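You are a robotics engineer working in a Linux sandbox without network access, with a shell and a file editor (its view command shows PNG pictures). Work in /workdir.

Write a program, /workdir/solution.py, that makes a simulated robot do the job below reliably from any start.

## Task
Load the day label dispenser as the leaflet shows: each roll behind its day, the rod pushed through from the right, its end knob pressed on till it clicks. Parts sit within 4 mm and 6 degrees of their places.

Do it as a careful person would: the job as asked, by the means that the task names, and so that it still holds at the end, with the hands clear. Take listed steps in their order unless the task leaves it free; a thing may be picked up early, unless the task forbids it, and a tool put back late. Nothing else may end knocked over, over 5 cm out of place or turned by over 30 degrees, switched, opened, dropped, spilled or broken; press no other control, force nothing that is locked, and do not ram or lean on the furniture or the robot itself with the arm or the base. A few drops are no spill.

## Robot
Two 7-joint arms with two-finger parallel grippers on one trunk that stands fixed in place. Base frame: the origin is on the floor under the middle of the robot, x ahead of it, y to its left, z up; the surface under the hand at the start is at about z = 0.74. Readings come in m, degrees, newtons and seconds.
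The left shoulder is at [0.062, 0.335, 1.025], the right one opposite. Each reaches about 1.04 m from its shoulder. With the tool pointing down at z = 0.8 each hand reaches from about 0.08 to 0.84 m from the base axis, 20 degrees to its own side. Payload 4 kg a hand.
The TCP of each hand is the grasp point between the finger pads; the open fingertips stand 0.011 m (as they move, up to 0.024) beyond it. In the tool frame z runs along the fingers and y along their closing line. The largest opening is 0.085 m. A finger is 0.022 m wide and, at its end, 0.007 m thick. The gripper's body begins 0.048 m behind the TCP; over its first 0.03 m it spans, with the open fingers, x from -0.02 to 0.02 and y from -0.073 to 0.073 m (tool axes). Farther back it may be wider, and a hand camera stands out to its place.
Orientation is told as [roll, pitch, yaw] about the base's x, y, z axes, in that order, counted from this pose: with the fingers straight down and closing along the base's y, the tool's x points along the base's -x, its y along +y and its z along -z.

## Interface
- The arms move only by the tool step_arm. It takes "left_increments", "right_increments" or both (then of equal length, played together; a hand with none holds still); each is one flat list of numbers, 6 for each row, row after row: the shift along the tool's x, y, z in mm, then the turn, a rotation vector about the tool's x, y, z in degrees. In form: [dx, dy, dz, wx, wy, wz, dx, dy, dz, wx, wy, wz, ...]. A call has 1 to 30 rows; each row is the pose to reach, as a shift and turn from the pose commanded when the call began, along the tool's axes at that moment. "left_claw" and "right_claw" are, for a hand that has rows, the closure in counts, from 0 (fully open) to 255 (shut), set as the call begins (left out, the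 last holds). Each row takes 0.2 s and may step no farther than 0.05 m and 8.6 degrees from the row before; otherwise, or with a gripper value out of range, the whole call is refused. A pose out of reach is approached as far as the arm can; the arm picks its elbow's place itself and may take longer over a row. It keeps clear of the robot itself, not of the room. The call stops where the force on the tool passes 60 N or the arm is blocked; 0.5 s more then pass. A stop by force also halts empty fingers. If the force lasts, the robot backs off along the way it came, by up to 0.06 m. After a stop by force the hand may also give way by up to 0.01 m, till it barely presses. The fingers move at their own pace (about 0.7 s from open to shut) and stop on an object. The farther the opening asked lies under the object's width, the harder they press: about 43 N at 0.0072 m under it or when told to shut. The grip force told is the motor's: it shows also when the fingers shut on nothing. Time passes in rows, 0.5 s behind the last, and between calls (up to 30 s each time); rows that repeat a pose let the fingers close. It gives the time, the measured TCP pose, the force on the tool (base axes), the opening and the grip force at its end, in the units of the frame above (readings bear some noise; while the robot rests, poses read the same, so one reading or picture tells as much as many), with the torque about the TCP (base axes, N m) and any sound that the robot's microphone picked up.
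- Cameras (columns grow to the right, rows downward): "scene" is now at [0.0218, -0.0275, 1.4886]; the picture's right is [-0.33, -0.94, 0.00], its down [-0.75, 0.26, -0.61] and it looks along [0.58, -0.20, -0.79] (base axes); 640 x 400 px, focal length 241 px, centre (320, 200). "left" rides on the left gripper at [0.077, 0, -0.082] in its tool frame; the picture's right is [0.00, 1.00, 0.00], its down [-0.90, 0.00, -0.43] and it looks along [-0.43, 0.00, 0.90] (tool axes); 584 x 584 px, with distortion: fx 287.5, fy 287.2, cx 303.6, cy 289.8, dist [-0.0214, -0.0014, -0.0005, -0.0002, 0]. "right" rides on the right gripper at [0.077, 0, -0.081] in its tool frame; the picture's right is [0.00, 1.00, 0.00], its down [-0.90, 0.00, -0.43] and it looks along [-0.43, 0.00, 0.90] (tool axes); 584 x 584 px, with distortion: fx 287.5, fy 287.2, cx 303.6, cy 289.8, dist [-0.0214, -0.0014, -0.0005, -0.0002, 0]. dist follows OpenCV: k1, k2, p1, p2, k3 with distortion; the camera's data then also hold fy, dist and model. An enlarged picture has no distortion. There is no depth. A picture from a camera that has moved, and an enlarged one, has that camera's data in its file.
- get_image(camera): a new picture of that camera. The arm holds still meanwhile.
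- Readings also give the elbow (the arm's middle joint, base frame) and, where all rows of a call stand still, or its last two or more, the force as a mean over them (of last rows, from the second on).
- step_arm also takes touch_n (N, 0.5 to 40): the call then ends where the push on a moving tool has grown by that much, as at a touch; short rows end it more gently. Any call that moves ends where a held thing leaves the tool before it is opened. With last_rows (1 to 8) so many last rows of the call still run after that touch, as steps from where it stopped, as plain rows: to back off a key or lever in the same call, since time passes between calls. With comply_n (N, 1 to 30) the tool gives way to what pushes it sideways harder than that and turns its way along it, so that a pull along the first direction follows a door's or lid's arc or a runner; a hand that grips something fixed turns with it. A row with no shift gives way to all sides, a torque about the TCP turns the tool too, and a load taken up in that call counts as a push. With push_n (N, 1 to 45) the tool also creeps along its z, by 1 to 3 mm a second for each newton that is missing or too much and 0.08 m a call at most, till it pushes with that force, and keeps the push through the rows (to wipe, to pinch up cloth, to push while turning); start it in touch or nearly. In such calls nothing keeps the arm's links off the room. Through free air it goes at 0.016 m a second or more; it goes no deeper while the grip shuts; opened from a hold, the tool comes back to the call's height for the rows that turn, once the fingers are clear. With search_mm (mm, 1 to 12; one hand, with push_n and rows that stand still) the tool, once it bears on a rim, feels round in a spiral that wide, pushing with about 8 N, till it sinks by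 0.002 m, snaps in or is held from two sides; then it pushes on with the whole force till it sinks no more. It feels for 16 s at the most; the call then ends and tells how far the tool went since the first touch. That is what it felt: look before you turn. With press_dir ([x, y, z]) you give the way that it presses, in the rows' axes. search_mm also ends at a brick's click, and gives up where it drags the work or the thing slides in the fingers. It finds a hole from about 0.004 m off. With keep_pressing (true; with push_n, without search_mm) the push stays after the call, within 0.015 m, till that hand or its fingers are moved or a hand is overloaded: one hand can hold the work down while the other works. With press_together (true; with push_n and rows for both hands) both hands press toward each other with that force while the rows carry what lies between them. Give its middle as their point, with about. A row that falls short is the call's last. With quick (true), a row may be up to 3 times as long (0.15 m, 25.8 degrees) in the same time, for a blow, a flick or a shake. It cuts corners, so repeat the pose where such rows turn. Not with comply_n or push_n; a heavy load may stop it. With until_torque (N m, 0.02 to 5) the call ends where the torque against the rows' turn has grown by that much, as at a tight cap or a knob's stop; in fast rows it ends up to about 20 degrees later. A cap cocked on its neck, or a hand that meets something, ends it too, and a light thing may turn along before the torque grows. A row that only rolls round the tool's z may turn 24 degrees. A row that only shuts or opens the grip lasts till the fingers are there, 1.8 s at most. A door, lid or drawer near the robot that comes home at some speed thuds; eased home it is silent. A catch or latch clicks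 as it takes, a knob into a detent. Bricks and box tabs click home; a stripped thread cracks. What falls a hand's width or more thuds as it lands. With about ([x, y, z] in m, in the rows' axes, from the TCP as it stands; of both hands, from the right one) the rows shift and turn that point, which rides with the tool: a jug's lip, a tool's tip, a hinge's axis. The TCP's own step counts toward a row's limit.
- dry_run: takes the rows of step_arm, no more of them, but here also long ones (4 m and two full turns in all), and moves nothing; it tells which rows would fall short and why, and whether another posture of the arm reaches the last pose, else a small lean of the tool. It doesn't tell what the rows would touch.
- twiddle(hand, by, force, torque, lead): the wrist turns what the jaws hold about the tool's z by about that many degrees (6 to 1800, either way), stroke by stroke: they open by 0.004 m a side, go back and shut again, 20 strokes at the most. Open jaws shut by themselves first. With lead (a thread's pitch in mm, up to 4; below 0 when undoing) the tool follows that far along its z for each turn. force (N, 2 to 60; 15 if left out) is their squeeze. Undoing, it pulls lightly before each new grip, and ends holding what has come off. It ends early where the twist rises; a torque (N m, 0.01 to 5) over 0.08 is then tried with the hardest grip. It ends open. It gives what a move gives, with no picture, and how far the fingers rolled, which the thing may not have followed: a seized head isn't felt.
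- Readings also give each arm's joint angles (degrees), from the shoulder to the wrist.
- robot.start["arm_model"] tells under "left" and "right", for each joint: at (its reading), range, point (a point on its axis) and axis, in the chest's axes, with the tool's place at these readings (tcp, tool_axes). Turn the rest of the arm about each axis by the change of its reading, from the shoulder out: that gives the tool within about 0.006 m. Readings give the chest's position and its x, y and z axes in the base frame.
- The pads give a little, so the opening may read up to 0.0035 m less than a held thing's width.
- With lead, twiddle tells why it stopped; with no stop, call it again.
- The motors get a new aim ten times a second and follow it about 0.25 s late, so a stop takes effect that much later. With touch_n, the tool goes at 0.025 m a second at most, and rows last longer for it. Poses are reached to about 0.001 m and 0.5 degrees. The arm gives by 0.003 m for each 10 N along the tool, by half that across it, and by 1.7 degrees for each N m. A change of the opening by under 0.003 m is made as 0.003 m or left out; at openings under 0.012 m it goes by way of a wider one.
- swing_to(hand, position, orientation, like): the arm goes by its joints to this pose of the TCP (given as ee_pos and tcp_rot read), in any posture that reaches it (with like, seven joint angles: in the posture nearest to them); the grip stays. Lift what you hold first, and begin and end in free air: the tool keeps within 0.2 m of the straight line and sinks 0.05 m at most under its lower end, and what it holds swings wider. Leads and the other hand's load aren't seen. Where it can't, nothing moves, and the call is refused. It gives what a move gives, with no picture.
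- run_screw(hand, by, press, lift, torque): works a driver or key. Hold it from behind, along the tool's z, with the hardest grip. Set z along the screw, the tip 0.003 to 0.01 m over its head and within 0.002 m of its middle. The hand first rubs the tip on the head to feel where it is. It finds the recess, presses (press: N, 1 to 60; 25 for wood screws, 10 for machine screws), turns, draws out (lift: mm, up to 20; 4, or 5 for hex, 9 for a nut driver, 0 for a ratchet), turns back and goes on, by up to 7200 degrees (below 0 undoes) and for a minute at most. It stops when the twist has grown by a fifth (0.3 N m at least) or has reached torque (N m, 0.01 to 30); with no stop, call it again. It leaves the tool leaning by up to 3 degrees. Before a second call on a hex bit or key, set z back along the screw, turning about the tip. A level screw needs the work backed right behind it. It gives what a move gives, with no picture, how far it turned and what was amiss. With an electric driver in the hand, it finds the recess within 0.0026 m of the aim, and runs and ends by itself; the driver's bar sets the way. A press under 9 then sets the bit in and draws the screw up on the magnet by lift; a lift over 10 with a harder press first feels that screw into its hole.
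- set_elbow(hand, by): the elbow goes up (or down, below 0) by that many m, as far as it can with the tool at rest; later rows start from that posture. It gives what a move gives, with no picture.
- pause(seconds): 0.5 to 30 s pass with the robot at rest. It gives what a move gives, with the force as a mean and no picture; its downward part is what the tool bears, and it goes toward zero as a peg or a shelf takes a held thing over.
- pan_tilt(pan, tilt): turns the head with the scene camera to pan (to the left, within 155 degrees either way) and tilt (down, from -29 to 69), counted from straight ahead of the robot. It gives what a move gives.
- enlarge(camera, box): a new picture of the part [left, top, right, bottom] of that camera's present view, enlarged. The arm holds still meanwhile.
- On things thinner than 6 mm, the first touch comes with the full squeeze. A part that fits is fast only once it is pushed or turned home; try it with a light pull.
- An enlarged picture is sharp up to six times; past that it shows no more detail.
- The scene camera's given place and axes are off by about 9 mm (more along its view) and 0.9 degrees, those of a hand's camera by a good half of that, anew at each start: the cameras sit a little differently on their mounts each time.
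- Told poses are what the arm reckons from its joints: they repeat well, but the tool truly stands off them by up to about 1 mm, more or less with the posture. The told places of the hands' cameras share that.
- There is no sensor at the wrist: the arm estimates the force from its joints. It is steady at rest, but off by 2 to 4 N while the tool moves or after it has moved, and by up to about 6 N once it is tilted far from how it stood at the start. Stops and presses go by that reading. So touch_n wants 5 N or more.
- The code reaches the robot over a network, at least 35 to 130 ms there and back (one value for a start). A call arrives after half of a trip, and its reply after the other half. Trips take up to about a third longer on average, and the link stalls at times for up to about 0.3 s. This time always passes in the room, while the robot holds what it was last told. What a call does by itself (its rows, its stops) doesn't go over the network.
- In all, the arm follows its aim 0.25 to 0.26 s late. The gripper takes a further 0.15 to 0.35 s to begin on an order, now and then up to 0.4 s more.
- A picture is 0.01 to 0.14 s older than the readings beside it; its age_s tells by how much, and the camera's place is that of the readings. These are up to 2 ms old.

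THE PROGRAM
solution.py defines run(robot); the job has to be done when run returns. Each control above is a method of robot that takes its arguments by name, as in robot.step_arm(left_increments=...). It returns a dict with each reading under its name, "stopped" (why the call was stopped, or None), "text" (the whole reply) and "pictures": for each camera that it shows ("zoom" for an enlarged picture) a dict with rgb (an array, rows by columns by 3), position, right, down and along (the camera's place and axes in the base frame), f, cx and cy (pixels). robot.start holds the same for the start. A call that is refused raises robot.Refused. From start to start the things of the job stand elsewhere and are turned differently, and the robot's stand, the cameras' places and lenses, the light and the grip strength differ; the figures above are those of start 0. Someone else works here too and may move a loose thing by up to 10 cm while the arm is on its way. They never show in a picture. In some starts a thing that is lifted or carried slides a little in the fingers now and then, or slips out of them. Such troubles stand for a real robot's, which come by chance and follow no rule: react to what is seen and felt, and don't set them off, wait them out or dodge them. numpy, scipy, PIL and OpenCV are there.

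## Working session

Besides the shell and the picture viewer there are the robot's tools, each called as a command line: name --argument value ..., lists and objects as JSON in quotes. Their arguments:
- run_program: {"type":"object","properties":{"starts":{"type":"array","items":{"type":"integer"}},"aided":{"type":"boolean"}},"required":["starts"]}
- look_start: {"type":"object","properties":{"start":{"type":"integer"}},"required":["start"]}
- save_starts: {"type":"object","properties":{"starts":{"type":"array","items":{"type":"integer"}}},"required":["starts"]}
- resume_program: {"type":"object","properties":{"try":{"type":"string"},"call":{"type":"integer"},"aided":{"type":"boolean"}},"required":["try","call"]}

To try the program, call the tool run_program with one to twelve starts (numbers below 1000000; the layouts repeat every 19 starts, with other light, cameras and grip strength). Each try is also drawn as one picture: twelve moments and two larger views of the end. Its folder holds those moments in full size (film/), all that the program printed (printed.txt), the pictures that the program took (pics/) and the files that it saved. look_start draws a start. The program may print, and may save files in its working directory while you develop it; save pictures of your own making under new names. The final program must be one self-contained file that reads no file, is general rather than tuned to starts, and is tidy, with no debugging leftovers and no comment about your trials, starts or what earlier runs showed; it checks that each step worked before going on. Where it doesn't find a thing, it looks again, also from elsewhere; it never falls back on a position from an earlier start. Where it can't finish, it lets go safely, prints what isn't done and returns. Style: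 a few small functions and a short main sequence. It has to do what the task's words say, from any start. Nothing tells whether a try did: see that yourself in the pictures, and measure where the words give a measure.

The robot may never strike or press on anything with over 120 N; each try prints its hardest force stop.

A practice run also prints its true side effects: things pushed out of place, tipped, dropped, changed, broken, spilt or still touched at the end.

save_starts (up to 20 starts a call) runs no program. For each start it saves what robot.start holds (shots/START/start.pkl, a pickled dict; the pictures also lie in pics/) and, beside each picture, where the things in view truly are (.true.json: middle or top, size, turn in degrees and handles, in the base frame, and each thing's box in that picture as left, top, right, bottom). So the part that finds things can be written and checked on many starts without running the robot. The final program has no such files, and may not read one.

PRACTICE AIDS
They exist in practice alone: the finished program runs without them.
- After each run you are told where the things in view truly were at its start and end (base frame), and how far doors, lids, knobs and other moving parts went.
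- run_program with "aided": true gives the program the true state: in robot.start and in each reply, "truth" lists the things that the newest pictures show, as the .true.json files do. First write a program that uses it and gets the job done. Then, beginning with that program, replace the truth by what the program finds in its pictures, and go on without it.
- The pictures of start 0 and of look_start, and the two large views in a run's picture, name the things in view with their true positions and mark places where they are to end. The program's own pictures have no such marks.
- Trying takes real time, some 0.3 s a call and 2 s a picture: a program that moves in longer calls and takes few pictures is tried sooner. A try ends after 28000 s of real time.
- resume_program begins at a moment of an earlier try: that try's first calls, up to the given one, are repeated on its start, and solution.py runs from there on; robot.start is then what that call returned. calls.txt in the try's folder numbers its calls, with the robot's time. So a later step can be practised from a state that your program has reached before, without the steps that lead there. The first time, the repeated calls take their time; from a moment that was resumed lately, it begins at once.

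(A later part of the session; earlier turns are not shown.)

View /tmp/a.png

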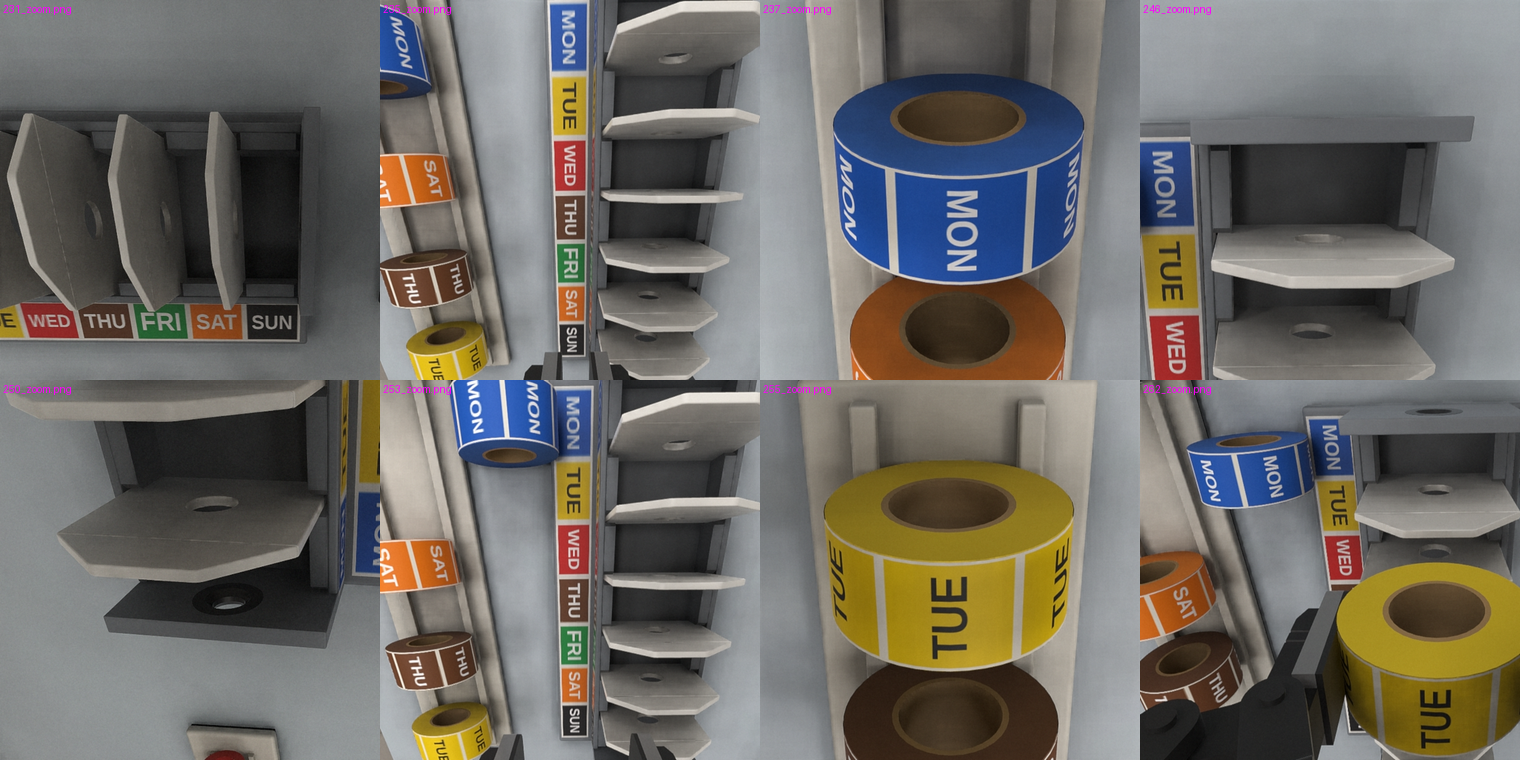

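```bash
cd /workdir; ls; ls dev; cat final.sh mk.sh; wc -l dev/*.py
```

```text
__pycache__
br.py
br2.py
br3.py
cal4.pkl
cal4b.pkl
chk.py
col.py
dev
dev_old
dv.py
e1.py
e10.py
e11.py
e2.py
e3.py
e4.py
e5.py
e6.py
e7.py
e8.py
e9.py
e_x.py
ed.py
ev.py
final.sh
final_10of10.py
final_18of19.py
final_31of31.py
final_D.py
g0.py
g1.py
g2.py
g3.py
jumps.py
k2.py
k3.py
k4.py
kend.py
lane.py
lay.py
ld.py
lg.py
lib0.py
log.txt
m1.py
m2.py
m3.py
mk.sh
mont.py
old
pic.py
pics
r1.py
r2.py
r3.py
r4.py
r5.py
r6.py
r7.py
r8.py
rc.py
rc2.py
reach.py
rodev.py
rodset.py
runs
rv.py
s1.py
shots
solution.py
sp.py
start0
t.py
t1.py
t10.py
t11.py
t12.py
t13.py
t14.py
t15.py
t16.py
t17.py
t18.py
t2.py
t3.py
t4.py
t5.py
t6.py
t7.py
t8.py
t9.py
tab.py
top.py
tr.py
truth.txt
core.py
dbg.py
drop.py
hand.py
job.py
job0.py
t.py
t2.py
t3.py
t4.py
t5.py
t6.py
vis.py
cd /workdir; cat dev/core.py dev/vis.py dev/hand.py dev/job.py | grep -vE "^\s*(log\(|_keep\(|_state\[)" > solution.py; python -m py_compile solution.py && wc -l solution.py
cd /workdir; cat dev/core.py dev/vis.py dev/hand.py dev/job.py dev/dbg.py $1 > solution.py; python -m py_compile solution.py && wc -l solution.py
   88 dev/core.py
   93 dev/dbg.py
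   41 dev/drop.py
  396 dev/hand.py
  697 dev/job.py
  150 dev/job0.py
   23 dev/t.py
   25 dev/t2.py
   32 dev/t3.py
   35 dev/t4.py
   19 dev/t5.py
   15 dev/t6.py
  446 dev/vis.py
 2060 total
```

```bash
cd /workdir; cat dev/job.py
```

```text
# ---------------------------------------------------------------- finding the dispenser

# Offsets from the dispenser to look at from above
VIEWPOINTS = [(-10, -230), (-10, 200), (-150, 150), (100, -300), (100, 250), (-150, -300), (-50, 0), (-50, 450),
              (-50, -480)]
# The x and y of the spot looked at, and the camera's distance, spin and lean
CALIBRATION = [(-50, 0, 320, 180, 0), (-50, 90, 240, 180, 0), (-50, -90, 240, 180, 0), (-50, 0, 260, 180, 28),
               (-160, 0, 220, 90, 0), (-50, 0, 260, 90, 28), (-50, 0, 330, 180, 0), (0, 0, 220, 270, 0),
               (-50, 0, 260, 270, 28)]


def overlook(job, first, only=None):
    """Yields a hand and its view from one high place after another, beginning over the first."""
    for place in [first[:2, 3]] + [job.base[:2, 3] + offset for offset in VIEWPOINTS]:
        spot = np.r_[place + job.dice.uniform(-25, 25, 2), TABLE]
        hand = only or job.nearest(spot)
        hand.hover(spot, 440, width=None if hand.part else 85)
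        yield hand, hand.survey()


def seek_dispenser(job, only=None):
    for _, view in overlook(job, job.base, only):
        T, support = find_dispenser(view)
        log('seek D', support, T)
        if support > 0.65:
            job.base = on_table(T)
            return
    raise Unfinished("the dispenser is nowhere to be seen")


def see_strip(job, hand):
    seats = [apply(job.base @ part.seat, DIVIDER[0]) for part in job.dividers if part not in job.waiting]
    return fit_strip(hand.survey(apply(job.base, STRIP_CORNERS)).without(seats), job.base)


def sight(job, hand, part):
    """Measures the dispenser with the hand that is to bring the part, turned as it will be then."""
    for _ in range(3):
        hand.alone().hover(apply(job.base, [-51, 0, 10]), 220, hand.spin(part) + heading(forward(job.base)))
        T, support = see_strip(job, hand)
        log('sight', hand.name, support, T)
        if support > (0.55 if apart(T, job.base) < 2 else 0.8):
            job.base = T
            return
        seek_dispenser(job, hand)
    raise Unfinished("the dispenser can't be measured")


def solve_mount(job, hand, views):
    """Finds the camera's mount and the dispenser's pose on which the views agree; tells whether they do."""
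    fits = (fit_strip(view, job.base, (10, 10, 10, 1, 1, 3)) for view in views)
    fits = (found if found[1] > 0.9 else find_dispenser(view) for view, found in zip(views, fits))
    seen = [(view, view.project(apply(T, STRIP_CORNERS))) for view, (T, support) in zip(views, fits) if support > 0.85]

    def poses(v):
        return twist(v[:6]), job.base @ twist([*v[6:9], 0, 0, v[9]])

    def misses(v):
        mount, base = poses(v)
        pixels = [(view.project(apply(base, STRIP_CORNERS), view.told @ mount) - uv).ravel() * 700 / view.f[0]
                  for view, uv in seen]
        return np.concatenate(pixels + [v[:6] / [5, 5, 8, 0.5, 0.5, 0.5], [base[2, 3] - TABLE]])

    result = least_squares(misses, np.zeros(10), loss="soft_l1")
    hand.mount, job.base = poses(result.x)
    log('mount', hand.name, result.x, len(seen), result.fun.std())
    return len(seen) > 5 and result.fun.std() < 2.5


def calibrate(job, hand):
    """Finds how the camera sits on the hand from views of the day strip."""
    for _ in range(2):
        views = []
        for x, y, distance, spin, lean in CALIBRATION:
            hand.hover(apply(job.base, [x, y, 10]), distance, spin, lean)
            views.append(hand.look(apply(job.base, STRIP_CORNERS), 20))
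        solve_mount(job, hand, views)
        for view in views:
            view.pose = view.told @ hand.mount
        if solve_mount(job, hand, views):
            return
        seek_dispenser(job, hand)
    raise Unfinished(f"the {hand.name} camera can't be calibrated")


# ---------------------------------------------------------------- finding the parts

def spot_dividers(job, hand, view, parts):
    """Looks into the stand; for dividers that have never left it, also from above either end."""
    nudges = [shift(x, y, 74) @ lean for x, y, lean in product((-14, -7, 0, 7), range(0, 42, 3), DIVIDER_LEANS)]
    for stand, along in product(find_stand(view), (0, -80, 80)):
        if along:
            if all(part.astray for part in parts):
                return
            hand.hover(apply(stand, [0, along, 0]), 400)
        close = hand.survey(apply(stand, box((-35, 35), (-145, 145), (0, 84))))
        for y in range(105, -148, -42):
            T, support = measure(close, job.dividers[0], [stand @ shift(y=y) @ nudge for nudge in nudges], LEVEL)
            log('divider', support, T)
            if parts and support > 0.7 and job.vacant(parts[0], T):
                part = parts.pop(0)
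                part.pose, part.astray = T, False


def level_fits(hand, view, part, *heights):
    """Yields fits of a round part that lies level, at the height of its rest or at the other heights."""
    width, usual, yaws = {"rod": (24, 27, range(0, 360, 2)),
                          "knob": (24, 20, range(0, 360, 15))}.get(part.name, (48, 33.5, range(-90, 90, 15)))
    for height in (usual, *heights):
        for spot in find_patches(likeness(plan(view, height), part.colour), width):
            spot = spot @ shift(z=height)
            T, _ = best_fit(view, part.bodies, [spot @ turn(z=yaw) for yaw in yaws], LEVEL)
            close = hand.survey(np.r_[part.corners(T), part.corners(spot)])
            if part.squat:
                guesses = [T] + nudged(spot, range(-12, 13, 4), range(-12, 13, 4), yaws)
            else:
                guesses = nudged(T, (-3, 0, 3), (-4, 0, 4), np.arange(-3, 3.1, 0.5))
            T, _ = best_fit(close, part.bodies, guesses, LEVEL)
            ends = [T, T @ turn(z=180)] if part.bodies is KNOB else [T]
            yield best(measure(close, part, [end], LEVEL) for end in ends)


def fallen_fits(job, hand, view, part):
    """Yields fits of a part that lies any way up."""
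    for other in job.located():
        if part.squat and other.colour == part.colour:
            view = view.without(other.bodies, other.pose)
    for guesses in find_strays(view, part):
        close = hand.survey(part.corners(guesses[0]), 20)
        fits = (measure(close, part, [guess], FREE) for guess in guesses)
        fits = [(T, support) for T, support in fits if part.squat or abs(view.facing(T)) > 0.4]
        if fits:
            yield best(fits)


def likeliest(job, view, part, fits):
    """The first sure fit, or else the best, among those that no other part accounts for."""
    found = []
    for T, support in fits:
        log('spot', part.name, support, T)
        if job.vacant(part, T) and (part.bodies is not ROLL or colour_at(view, T) == part.colour):
            found.append((T, support))
            if support > 0.86:
                break
    return best(found)


def study(job, hand, part, T):
    """Measures a fallen part from two sides."""
    middle, views = part.corners(T).mean(0), []
    ray = unit(middle - hand.pose[:3, 3])
    taller = [apply(other.pose, body) for other in job.located() for body in other.bodies
              if other.corners(other.pose)[:, 2].max() > middle[2] + 10]
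    for aside in (-45, 45):
        hand.hover(middle + [0.5 * aside, aside, 0], 190)
        views.append(hand.survey(part.corners(T), 20).without(taller))
    return measure_fallen(views, part, T, ray)


def side_view(job, hand, T, margin):
    """A slanting view of the face of a divider at T, from the hand's own end of the dispenser."""
    slant = turn(z=heading(job.base) + 20 * hand.side) @ turn(x=-50 * hand.side) @ turn(z=180 + 90 * hand.side)
    hand.travel(hand.facing(shift(*T[:3, 3]) @ slant, 330))
    return hand.look(apply(T, DIVIDER[0]), margin)


def spot_askew(job, part):
    """Notes where a divider is that has fallen into its slot, turned any way in its own plane."""
    seat = job.base @ part.seat
    view = side_view(job, job.right.alone(), seat, 60).without(END_WALL, job.base)
    middles = [seat @ shift(x, 0, z) for x in range(-9, 10, 3) for z in range(-33, -17, 3)]
    sectors = ([G @ turn(y=first + angle) @ shift(z=33) for G in middles for angle in range(0, 60, 5)]
               for first in range(0, 360, 60))
    fits = (measure(view, part, guesses, (3, 0.5, 3, 1, 5, 1)) for guesses in sectors)
    T, support = max(fits, key=lambda found: contrast(view, DIVIDER, found[0], 1, 0))
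    log('askew', support, inv(seat) @ T)
    part.pose = T if support > 0.67 else None


def spot_resting(job, hand, view, parts):
    """Notes where those of the parts, all of one kind, are that sit on their rests."""
    beside = view.without(ENVELOPE, job.base)
    if parts[0].bodies is DIVIDER:
        spot_dividers(job, hand, beside, sorted(parts, key=lambda part: part.astray))
    else:
        for part in filter(lambda part: not part.astray, parts):
            T, support = likeliest(job, view, part, level_fits(hand, beside, part))
            part.pose = upright(T) if support > 0.78 else None


def spot_stray(job, hand, view, part, skip_stand):
    """Notes where a part lies that has left its rest. The dark stand may hide the rod's head, or be taken for it."""
    if part is job.rod:
        beside = view.without(ENVELOPE, job.base).without(job.rests(job.dividers) if skip_stand else [])
        fits = level_fits(hand, beside, part, 11.5)
    else:
        fits = fallen_fits(job, hand, view.without(MARKINGS, job.base), part)
    T, support = likeliest(job, view, part, fits)
    if support > 0.6:
        T, support = study(job, hand, part, T)
        log('study', part.name, support, T)
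        part.pose, part.astray = T if support > 0.68 and job.vacant(part, T) else None, True


def seek(job, wanted):
    """Looks about until it knows where the wanted part is, and notes the others of its kind on the way."""
    first = forward(job.base) @ shift(*wanted.near) if wanted.seen is None else wanted.seen
    for tried, (hand, view) in enumerate(overlook(job, first)):
        missing = [part for part in job.waiting if part.bodies is wanted.bodies and part.pose is None]
        spot_resting(job, hand, view, missing)
        if wanted.pose is None and (wanted.astray or tried > 3):
            spot_stray(job, hand, view, wanted, skip_stand=tried % 2)
        if wanted.pose is None and wanted.astray and wanted.bodies is DIVIDER and tried % 4 == 0:
            spot_askew(job, wanted)
        for part in missing:
            if part.home is None and not part.astray:
                part.home = part.pose
        if wanted.pose is not None:
            return
    raise Unfinished(f"the {wanted.name} is nowhere to be seen")


# ---------------------------------------------------------------- putting down and taking up

def clearing(job, hand):
    """The hand's pose that sets its part on the table where there is most room among the things."""
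    corners, hulls = np.concatenate(job.rests(job.parts)), job.obstacles(hand.part)[1:]
    spots = [shift(*job.dice.choice(corners, 3).mean(0)[:2], TABLE + 10) @ turn(z=180) @ DOWN for _ in range(300)]
    T = min(spots, key=lambda T: (not hand.reaches(shift(z=40) @ T), overlap(T[None, :3, 3], hulls)))
    return shift(z=max(TABLE - hand.part.corners(T @ hand.held)[:, 2].min(), tips(hand.grip.width) - 10)) @ T


def berth(job, hand):
    """The hand's pose that puts its part down: on its rest, or on the table if it was taken from elsewhere."""
    if hand.part is job.rod and job.rod.home is not None:
        return min((hand.holding(job.rod.home @ turn(y=angle)) for angle in range(0, 360, 3)), key=hand.strain)
    return clearing(job, hand) if hand.part.astray and hand.part is not job.rod else hand.grip.goal


def let_go(job):
    """Empties both hands."""
    for hand in sorted(job.hands, key=lambda hand: hand.part in job.waiting):
        with suppress(Slipped):
            if hand.part in job.waiting:
                goal = berth(job, hand.alone())
                if hand.travel(shift(z=40) @ goal):
                    hand.move(goal, step=5, touch_n=7)
            if hand.part:
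                hand.release()


def all_grips(job, hand, part, T):
    """A hand's grips on the part; the unusual ones are worth less if the other hand can't finish the work."""
    grips = list(usual_grips(hand, part, T, job.base @ part.seat))
    if part.astray:
        detour = 0 if any(usual_grips(hand.other, part, T, job.base @ part.seat)) else 60
        grips += [replace(grip, cost=grip.cost + detour) for grip in other_grips(hand, part, T)]
    return grips


def choose(job, part, failed):
    """The easiest grip on the part that has room and is unlike those that failed."""
    hulls, T = job.obstacles(part), part.pose if part.bodies is DIVIDER else upright(part.pose)
    grips = [grip for hand in job.hands for grip in all_grips(job, hand, part, T)]
    for grip in grips:
        grip.cost += grip.hand.strain(grip.goal) + norm(grip.goal[:3, 3] - grip.hand.shoulder) / 100
        grip.cost += 40 * sum(map(grip.resembles, failed))
    grips.sort(key=lambda grip: grip.cost)
    return next((grip for grip in grips if grip.cost < np.inf and grip.has_room(hulls)), None)


def refine(hand, part, T, slack):
    """Measures a part closely from the poise; a knob that lies the other way round doesn't count."""
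    guesses = nudged(T, (0, -4, 4), (0, -2, 2, -4, 4, -6, 6), (0, -4, 4))
    if part.bodies is DIVIDER:
        guesses = [G @ lean for G in guesses for lean in DIVIDER_LEANS]
    view = hand.look(part.corners(T))
    T, support = measure(view, part, guesses, slack)
    return T, 0 if part.bodies is KNOB and hollow(view, T) else support


def take(job, part, grip):
    """From the poise, makes sure where a part on its rest is, and grips it."""
    if not part.astray:
        T, support = refine(grip.hand, part, grip.T, (4, 4, 1, 0, 0, 4))
        log('hover', part.name, grip.hand.name, grip.width, grip.cost, support, T, inv(grip.T) @ T)
        if support < 0.7:
            for other in job.waiting:
                if other.bodies is part.bodies and other is not part:
                    other.pose = None
            return False
        grip.T = part.pose = T
    return grip.hand.seize(part, grip)


def way_out(job, part, normal):
    """The way to draw a divider that lies with that normal: down its slope and toward free room."""
    points, hulls = apply(part.pose, filled(DIVIDER)), job.obstacles(part)
    gain = 2 * normal + 0.2 * unit((job.base - part.pose)[:3, 3]) + job.dice.normal(0, 0.1, 3)
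    inside = (np.abs(apply(inv(job.base), points.mean(0))[:2]) < (30, 107)).all()

    def merit(way):
        return gain @ way - sum(np.clip(overlap(points + far * way, hulls) / 6, 0, 1) for far in (8, 20, 40, 60))

    return max(((job.base @ turn(z=angle))[:3, 1] for angle in range(0, 360, 180 if inside else 10)), key=merit)


def dislodge(job, part):
    """Draws a divider that lies awkwardly into the open with the fingertips."""
    normal = part.pose[:3, 1] * np.sign(part.pose[2, 1])
< truncated lines 313-344 >
...s the part over in a better grip; gives the hand that holds it then."""
    taker, part = giver.other, giver.part
    giver.move(giver.raised(giver.pose))
    if giver.grip.width > 10:
        giver.adopt(*measure(giver.look(part.corners(giver.carried()), 20), part, giver.slides(), (3, 3, 3, 4, 4, 4)))
    grip, offer = plan_pass(job, giver)
    log('pass', grip and (grip.cost, grip.width, grip.usual))
    if not (grip and giver.alone().travel(offer)):
        return giver
    grip.T = giver.carried() @ grip.T
    if not taker.poise(grip):
        return giver
    if part.squat:
        T, support = refine(taker, part, grip.T, FREE)
        grip.T = T if support > 0.75 else grip.T
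    if not taker.seize(part, grip):
        return giver
    giver.release()
    return taker


def regrip(job, hand):
    """Lifts the part, and passes it to and fro till the grip is a usual one; gives the hand that holds it then."""
    part, grip = hand.part, hand.grip
    hand.move(shift(z=20) @ hand.pose, step=8)
    if part.bodies is DIVIDER or grip.width == part.width and abs(grip.H[1, 1]) < 0.5:
        for _ in range(3):
            hand = hand if hand.grip.usual else pass_over(job, hand)
    return hand


def pick(job, part):
    """Takes the part up in a usual grip and gives the hand that holds it, which has measured the dispenser."""
    failed, sighted = [], None
    for _ in range(9):
        if part.pose is None:
            seek(job, part)
        grip = choose(job, part, failed)
        log('choose', part.name, part.astray, grip and (grip.hand.name, grip.width, grip.cost), part.pose)
        if grip and grip.usual and grip.hand is not sighted:
            sight(job, sighted := grip.hand, part)
        if grip and not grip.hand.alone().poise(grip):
            failed += [grip, grip]
            continue
        if grip and take(job, part, grip):
            hand = regrip(job, grip.hand)
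            if hand.grip.usual:
                if hand is not sighted:
                    sight(job, hand, part)
                return hand
            let_go(job)
        else:
            failed += [grip] if grip else []
            if part.bodies is DIVIDER and abs(part.pose[2, 1]) > 0.7:
                dislodge(job, part)
        part.lose()
    raise Unfinished(f"the {part.name} can't be picked up")


# ---------------------------------------------------------------- the dispenser's stance

def hold_case(job, hand, y, *goals):
    """Grips the dispenser across its walls, so that the arm also reaches it at the goals."""
    ways = (shift(0, y, 20) @ across(hand, 74, 0, tilt=tilt) for tilt in (0, 10, 20, 30))
    H = min(ways, key=lambda H: min(max(hand.strain(T @ H) for T in (job.base, *goals)), 999 + H[2, 2]))
    grip = Grip(hand, job.base, H, 74, 85)
    return hand.poise(grip) and hand.seize(job.case, grip)


def turn_case(job, hand, goal):
    """Lifts the dispenser, and sets it down at the goal."""
    if hold_case(job, hand, 0, goal):
        if abs(heading(job.base)) > 90:
            hand.cross(hand.holding(shift(z=30) @ goal), step=10)
        else:
            hand.move(*(hand.holding(shift(z=8) @ T) for T in (job.base, goal)), step=4)
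        hand.feed(goal, DOWN[:3, 2], 2)
        job.base = on_table(hand.carried())
        hand.release()


def align(job):
    """Has the dispenser face the robot, and stand so that the rod's own rest is out of the rod's way."""
    saddles = apply(job.rod.pose, [[0, 40, 0], [0, 207, 0]])

    def clear(T, margin):
        return all(abs(x) > margin or not -430 < y < -110 for x, y, _ in apply(inv(T), saddles))

    for _ in range(3):
        if clear(job.base, 33) and abs(heading(job.base)) <= 90:
            return
        goals = [forward(job.base) @ turn(z=angle) for angle in sorted(range(-24, 25), key=lambda a: abs(a) + a / 2)]
        hand = job.nearest(job.base[:3, 3])
        sight(job, hand, job.case)
        with suppress(Slipped):
            turn_case(job, hand, next((T for T in goals if clear(T, 38)), goals[0]))
        sight(job, hand, job.case)
        log('align', job.base)


# ---------------------------------------------------------------- putting the parts in

# Where to try next when a part meets a rim
HOPS = sorted(product((0, -1.3, 1.3), repeat=2), key=norm) + [(0, -2.6), (2.6, 0), (0, 2.6), (-2.6, 0)]


def regard_divider(job, hand, doubt):
    """Measures a held divider edge-on; in doubt the other hand's camera looks at its face first."""
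    T = hand.carried()
    view = hand.look(apply(T, DIVIDER_EDGE[0]), 30)
    found, support = fit_held_divider(view, T)
    if doubt or support < 0.7 or apart(found, T) > 1.3:
        log('doubt', support, inv(T) @ found)
        face = side_view(job, hand.other, T, 30)
        hand.adopt(*measure(face, hand.part, hand.slides(), (4, 0.3, 4, 0.3, 5, 0.3)))
        hand.other.park()
        found, support = fit_held_divider(view, hand.carried())
    return hand.adopt(found, support) or doubt


def regard_rod(hand):
    """Measures the held rod at two heights: a tip that mirrors the wall behind it is missed, and seems to be higher."""
    fits = []
    for rise in (12, -12):
        hand.move(shift(z=rise) @ hand.aim, step=6)
        T = hand.carried()
        T, support = fit_held_rod(hand.look(hand.part.corners(T), 15), hand.look(apply(T, [[0, 253, 0]]), 40), T)
        log('droop', support, inv(hand.carried()) @ T)
        fits.append((inv(hand.pose) @ T, support))
    held, support = min(fits, key=lambda found: (found[1] <= 0.55, (hand.pose @ found[0])[2, 1]))
    return hand.adopt(hand.pose @ held, support)


def regard(job, hand, doubt=False):
    """Measures how the part sits in the fingers; tells whether that is known well enough to go on."""
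    if hand.part.bodies is DIVIDER:
        return regard_divider(job, hand, doubt)
    hand.held = DOWN @ upright(DOWN @ hand.held)
    if hand.part is job.rod:
        return regard_rod(hand)
    view = hand.look(hand.part.corners(hand.carried()), 15)
    return hand.adopt(*measure(view, hand.part, hand.slides(), (0.5, 4, 4, 4, 0, 0.5)))


def seat_for(job, hand, *also):
    """Where the held part belongs, a round one rolled about its axis as the reach asks, there and at other poses."""
    part, seat = hand.part, job.base @ hand.part.seat
    if part.bodies is DIVIDER:
        return seat
    wanted = seat @ grasp(hand, part, least_lean(hand, part, seat, *also))
    return seat @ turn(y=untwist(inv(seat) @ wanted @ hand.held)[4])


def sees_seated(job, hand, part):
    seat = job.base @ part.seat
    aside, heights, slack = (-15, (0, 10, 20), 4) if part.bodies is DIVIDER else (0, [0], 0)
    hand.hover(apply(seat, [-20, aside, 0]), 150, hand.spin(part) + heading(job.base))
    view = hand.look(part.corners(seat), 20)
    guesses = [seat @ shift(*offset) for offset in product((0, -3, 3), (0, -1.5, 1.5), heights)]
    T, support = measure(view, part, guesses, (3, 2, slack, 2, 0, 2))
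    log('check', part.name, support, inv(seat) @ T)
    return support > 0.55 and apart(T, seat) < 5 and (part.bodies is not ROLL or printed(view, T))


def in_place(job, part):
    """Looks whether a part sits where it belongs, with the farther hand too if the nearer doesn't see it there."""
    hands = sorted(job.hands, key=lambda hand: apart(hand.pose, job.base @ part.seat))
    return any(sees_seated(job, hand.alone(), part) for hand in hands)


def lower(job, hand):
    """Feels for the mouth of the slot or bay, and lets the part down into it."""
    part, down, seat = hand.part, DOWN[:3, 2], seat_for(job, hand)
    above, entry, enough = (25, 15, 10) if part.bodies is DIVIDER else (82, 68, 45)
    if part.bodies is ROLL:
        fingertips = apply(inv(job.base) @ hand.holding(seat), box((-11, 11), (-32, 32), [tips(part.width)]))
        seat = shift(z=max(32.5 - fingertips[:, 2].min(), 0)) @ seat
    hand.move(hand.holding(shift(z=above + 12) @ seat), step=15)
    hand.feed(shift(z=above) @ seat, down, 4)
    for hop in HOPS:
        aim = shift(*job.base[:3, :2] @ hop) @ seat
        hand.move(hand.holding(shift(z=above) @ aim))
        short = hand.feed(shift(z=entry) @ aim, down, 2)
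        log('hop', hop, short)
        if short < 2:
            return hand.feed(aim, down, 4) < enough
    return False


def load(job, part):
    """Puts a divider into its slot or a roll into its bay."""
    hand, above = pick(job, part), shift(z=50 if part.bodies is DIVIDER else 92)
    for tried in range(3):
        there = hand.travel(hand.holding(above @ seat_for(job, hand)))
        T, support = see_strip(job, hand)
        log('strip', support, inv(job.base) @ T)
        if tried or support < 0.5 or apart(T, job.base) > 3:
            sight(job, hand, part)
            there = hand.travel(hand.holding(above @ seat_for(job, hand)))
        if there and regard(job, hand, tried or part.astray) and lower(job, hand):
            hand.release()
            return


def push_through(hand, seat, bush):
    """Feeds the rod in, steering it about the bush if it catches inside; draws it out again if it doesn't go home."""
    way = bush[:3, 1]
    outside = hand.holding(shift(*-248 * way) @ seat)
    hand.move(outside, step=10)
    short = 228 + hand.feed(shift(*-228 * way) @ seat, way, 1.5)
    for x, z in HOPS if short < 230 else []:
        inside = max(240 - short, 60)
        steered = bush @ turn(x=np.degrees(z / inside), z=np.degrees(x / inside)) @ inv(bush)
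        if x or z:
            hand.move(hand.holding(steered @ shift(*-(short + 9) * way) @ seat), step=5)
        short = hand.feed(steered @ seat, way, 4)
        log('rod', (x, z), short)
        if short < 2:
            hand.move(shift(*14 * way) @ hand.pose, step=2, touch_n=6)
            log('home', inv(seat) @ hand.carried())
            hand.release()
            return True
    hand.move(outside, step=10)
    return False


def thread(job, rod):
    """Pushes the rod through from the right, measuring anew for each go, while the left hand holds the dispenser."""
    hand = pick(job, rod)
    standoff, expected = shift(*job.base[:3, :3] @ [24, -270, 10]), job.base @ shift(0, -113, 38)
    lane = standoff @ job.base @ rod.seat
    guesses = [expected @ shift(x, 0, z) for x in range(-9, 10, 3) for z in range(-6, 7, 3)]
    if hand.travel(hand.holding(standoff @ seat_for(job, hand, lane))) and hold_case(job, job.left, 113):
        for _ in range(3):
            known, view = regard(job, hand), hand.survey(apply(expected, BUSH[0]), 15)
            bush, support = best_fit(view, BUSH, guesses, (3, 0, 3, 0, 0, 0), 1)
            log('bush', support, inv(expected) @ bush)
            seat = seat_for(job, hand, lane)
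            if known and support > 0.6 and push_through(hand, shift(*(bush - expected)[:3, 3]) @ seat, bush):
                job.left.release()
                sight(job, hand, rod)
                return in_place(job, replace(rod, bodies=ROD[:1]))
            hand.move(hand.holding(standoff @ seat), step=10)
    return False


def pinch(job, way, distance):
    """Moves the left hand along the way, and the right hand against it."""
    rows = {hand.name + "_increments": [*map(float, way @ hand.pose[:3, :3] * hand.side * distance), 0, 0, 0]
            for hand in job.hands}
    reply = job.robot.step_arm(**rows)
    for hand in job.hands:
        hand.read(reply)


def press_on(job, hand, way):
    """Feels for the rod's end with the knob, squeezes the two together till the knob clicks, then eases off."""
    for x, z in HOPS:
        aim = shift(*job.base[:3, :3] @ [x, 0, z]) @ seat_for(job, hand)
        hand.move(hand.holding(shift(*-20 * way) @ aim), step=5)
        if hand.feed(aim, way, 1.5) < 8:
            steps = 0
            while steps < 25 and -hand.force @ way < 40 and not hand.clicked():
                pinch(job, way, 1.5)
                steps += 1
            log('press', (x, z), steps, hand.force @ way, hand.clicked())
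            while steps and -hand.force @ way > 3:
                pinch(job, way, -1.5)
                steps -= 1
            return


def cap(job, knob):
    """Presses the knob on from the left, while the shut right hand backs the rod."""
    hand, way, head = pick(job, knob), -job.base[:3, 1], job.base @ job.rod.seat
    behind = head @ across(job.right, 0, 5, 25, least_lean(job.right, job.rod, head), 25)
    outside = hand.holding(shift(*-30 * way) @ seat_for(job, hand))
    if not (hand.travel(outside) and job.right.travel(shift(*25 * way) @ behind, width=0)):
        return False
    job.right.move(behind, step=3, touch_n=7)
    log('behind', inv(behind) @ job.right.pose)
    hand.heard = ""
    if regard(job, hand):
        press_on(job, hand, way)
    if hand.clicked():
        hand.release()
    else:
        hand.move(outside, step=5)
    job.right.move(shift(*15 * way) @ behind, step=5)
    sight(job, hand, knob)
    return hand.clicked() and in_place(job, knob)


# ---------------------------------------------------------------- the sequence

def prepare(job):
    """Finds the dispenser, calibrates both hands' cameras on it, and finds all the parts."""
    T, support = best(find_dispenser(View(job.robot.start["pictures"][hand.name])) for hand in job.hands)
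    for hand in job.hands:
        hand.unwind()
    if support > 0.65:
        job.base = on_table(T)
    else:
        seek_dispenser(job)
    for hand in job.hands:
        calibrate(job, hand.alone())
    for part in [job.rod] + job.dividers + job.rolls + [job.knob]:
        if part.pose is None:
            seek(job, part)


def install(job, part, step):
    """Repeats a step until its part is in place; a divider or roll that falls may fall into its place, too."""
    for _ in range(6):
        done = False
        with suppress(Slipped):
            done = step(job, part)
        let_go(job)
        if done or step is load and in_place(job, part):
            part.pose = job.base @ part.seat
            job.waiting.remove(part)
            return
        part.lose()
    raise Unfinished(f"the {part.name} doesn't go into its place")


def install_all(job, parts, step):
    """A part that is hidden or hemmed in gets a second chance when the others of its kind are out of its way."""
    for part in parts:
        with suppress(Unfinished):
            install(job, part, step)
        let_go(job)
        _keep(job)
    for part in parts:
        if part in job.waiting:
            install(job, part, step)


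def run(robot):
    job = Job(robot)
    _state['job'] = job
    try:
        prepare(job)
        align(job)
        _keep(job)
        install_all(job, job.dividers, load)
        install_all(job, job.rolls, load)
        install_all(job, [job.rod], thread)
        install_all(job, [job.knob], cap)
    except Unfinished as reason:
        let_go(job)
        print(f"Stopped: {reason}. Not in place: {', '.join(part.name for part in job.waiting)}.")
    for hand in job.hands:
        hand.park()
```

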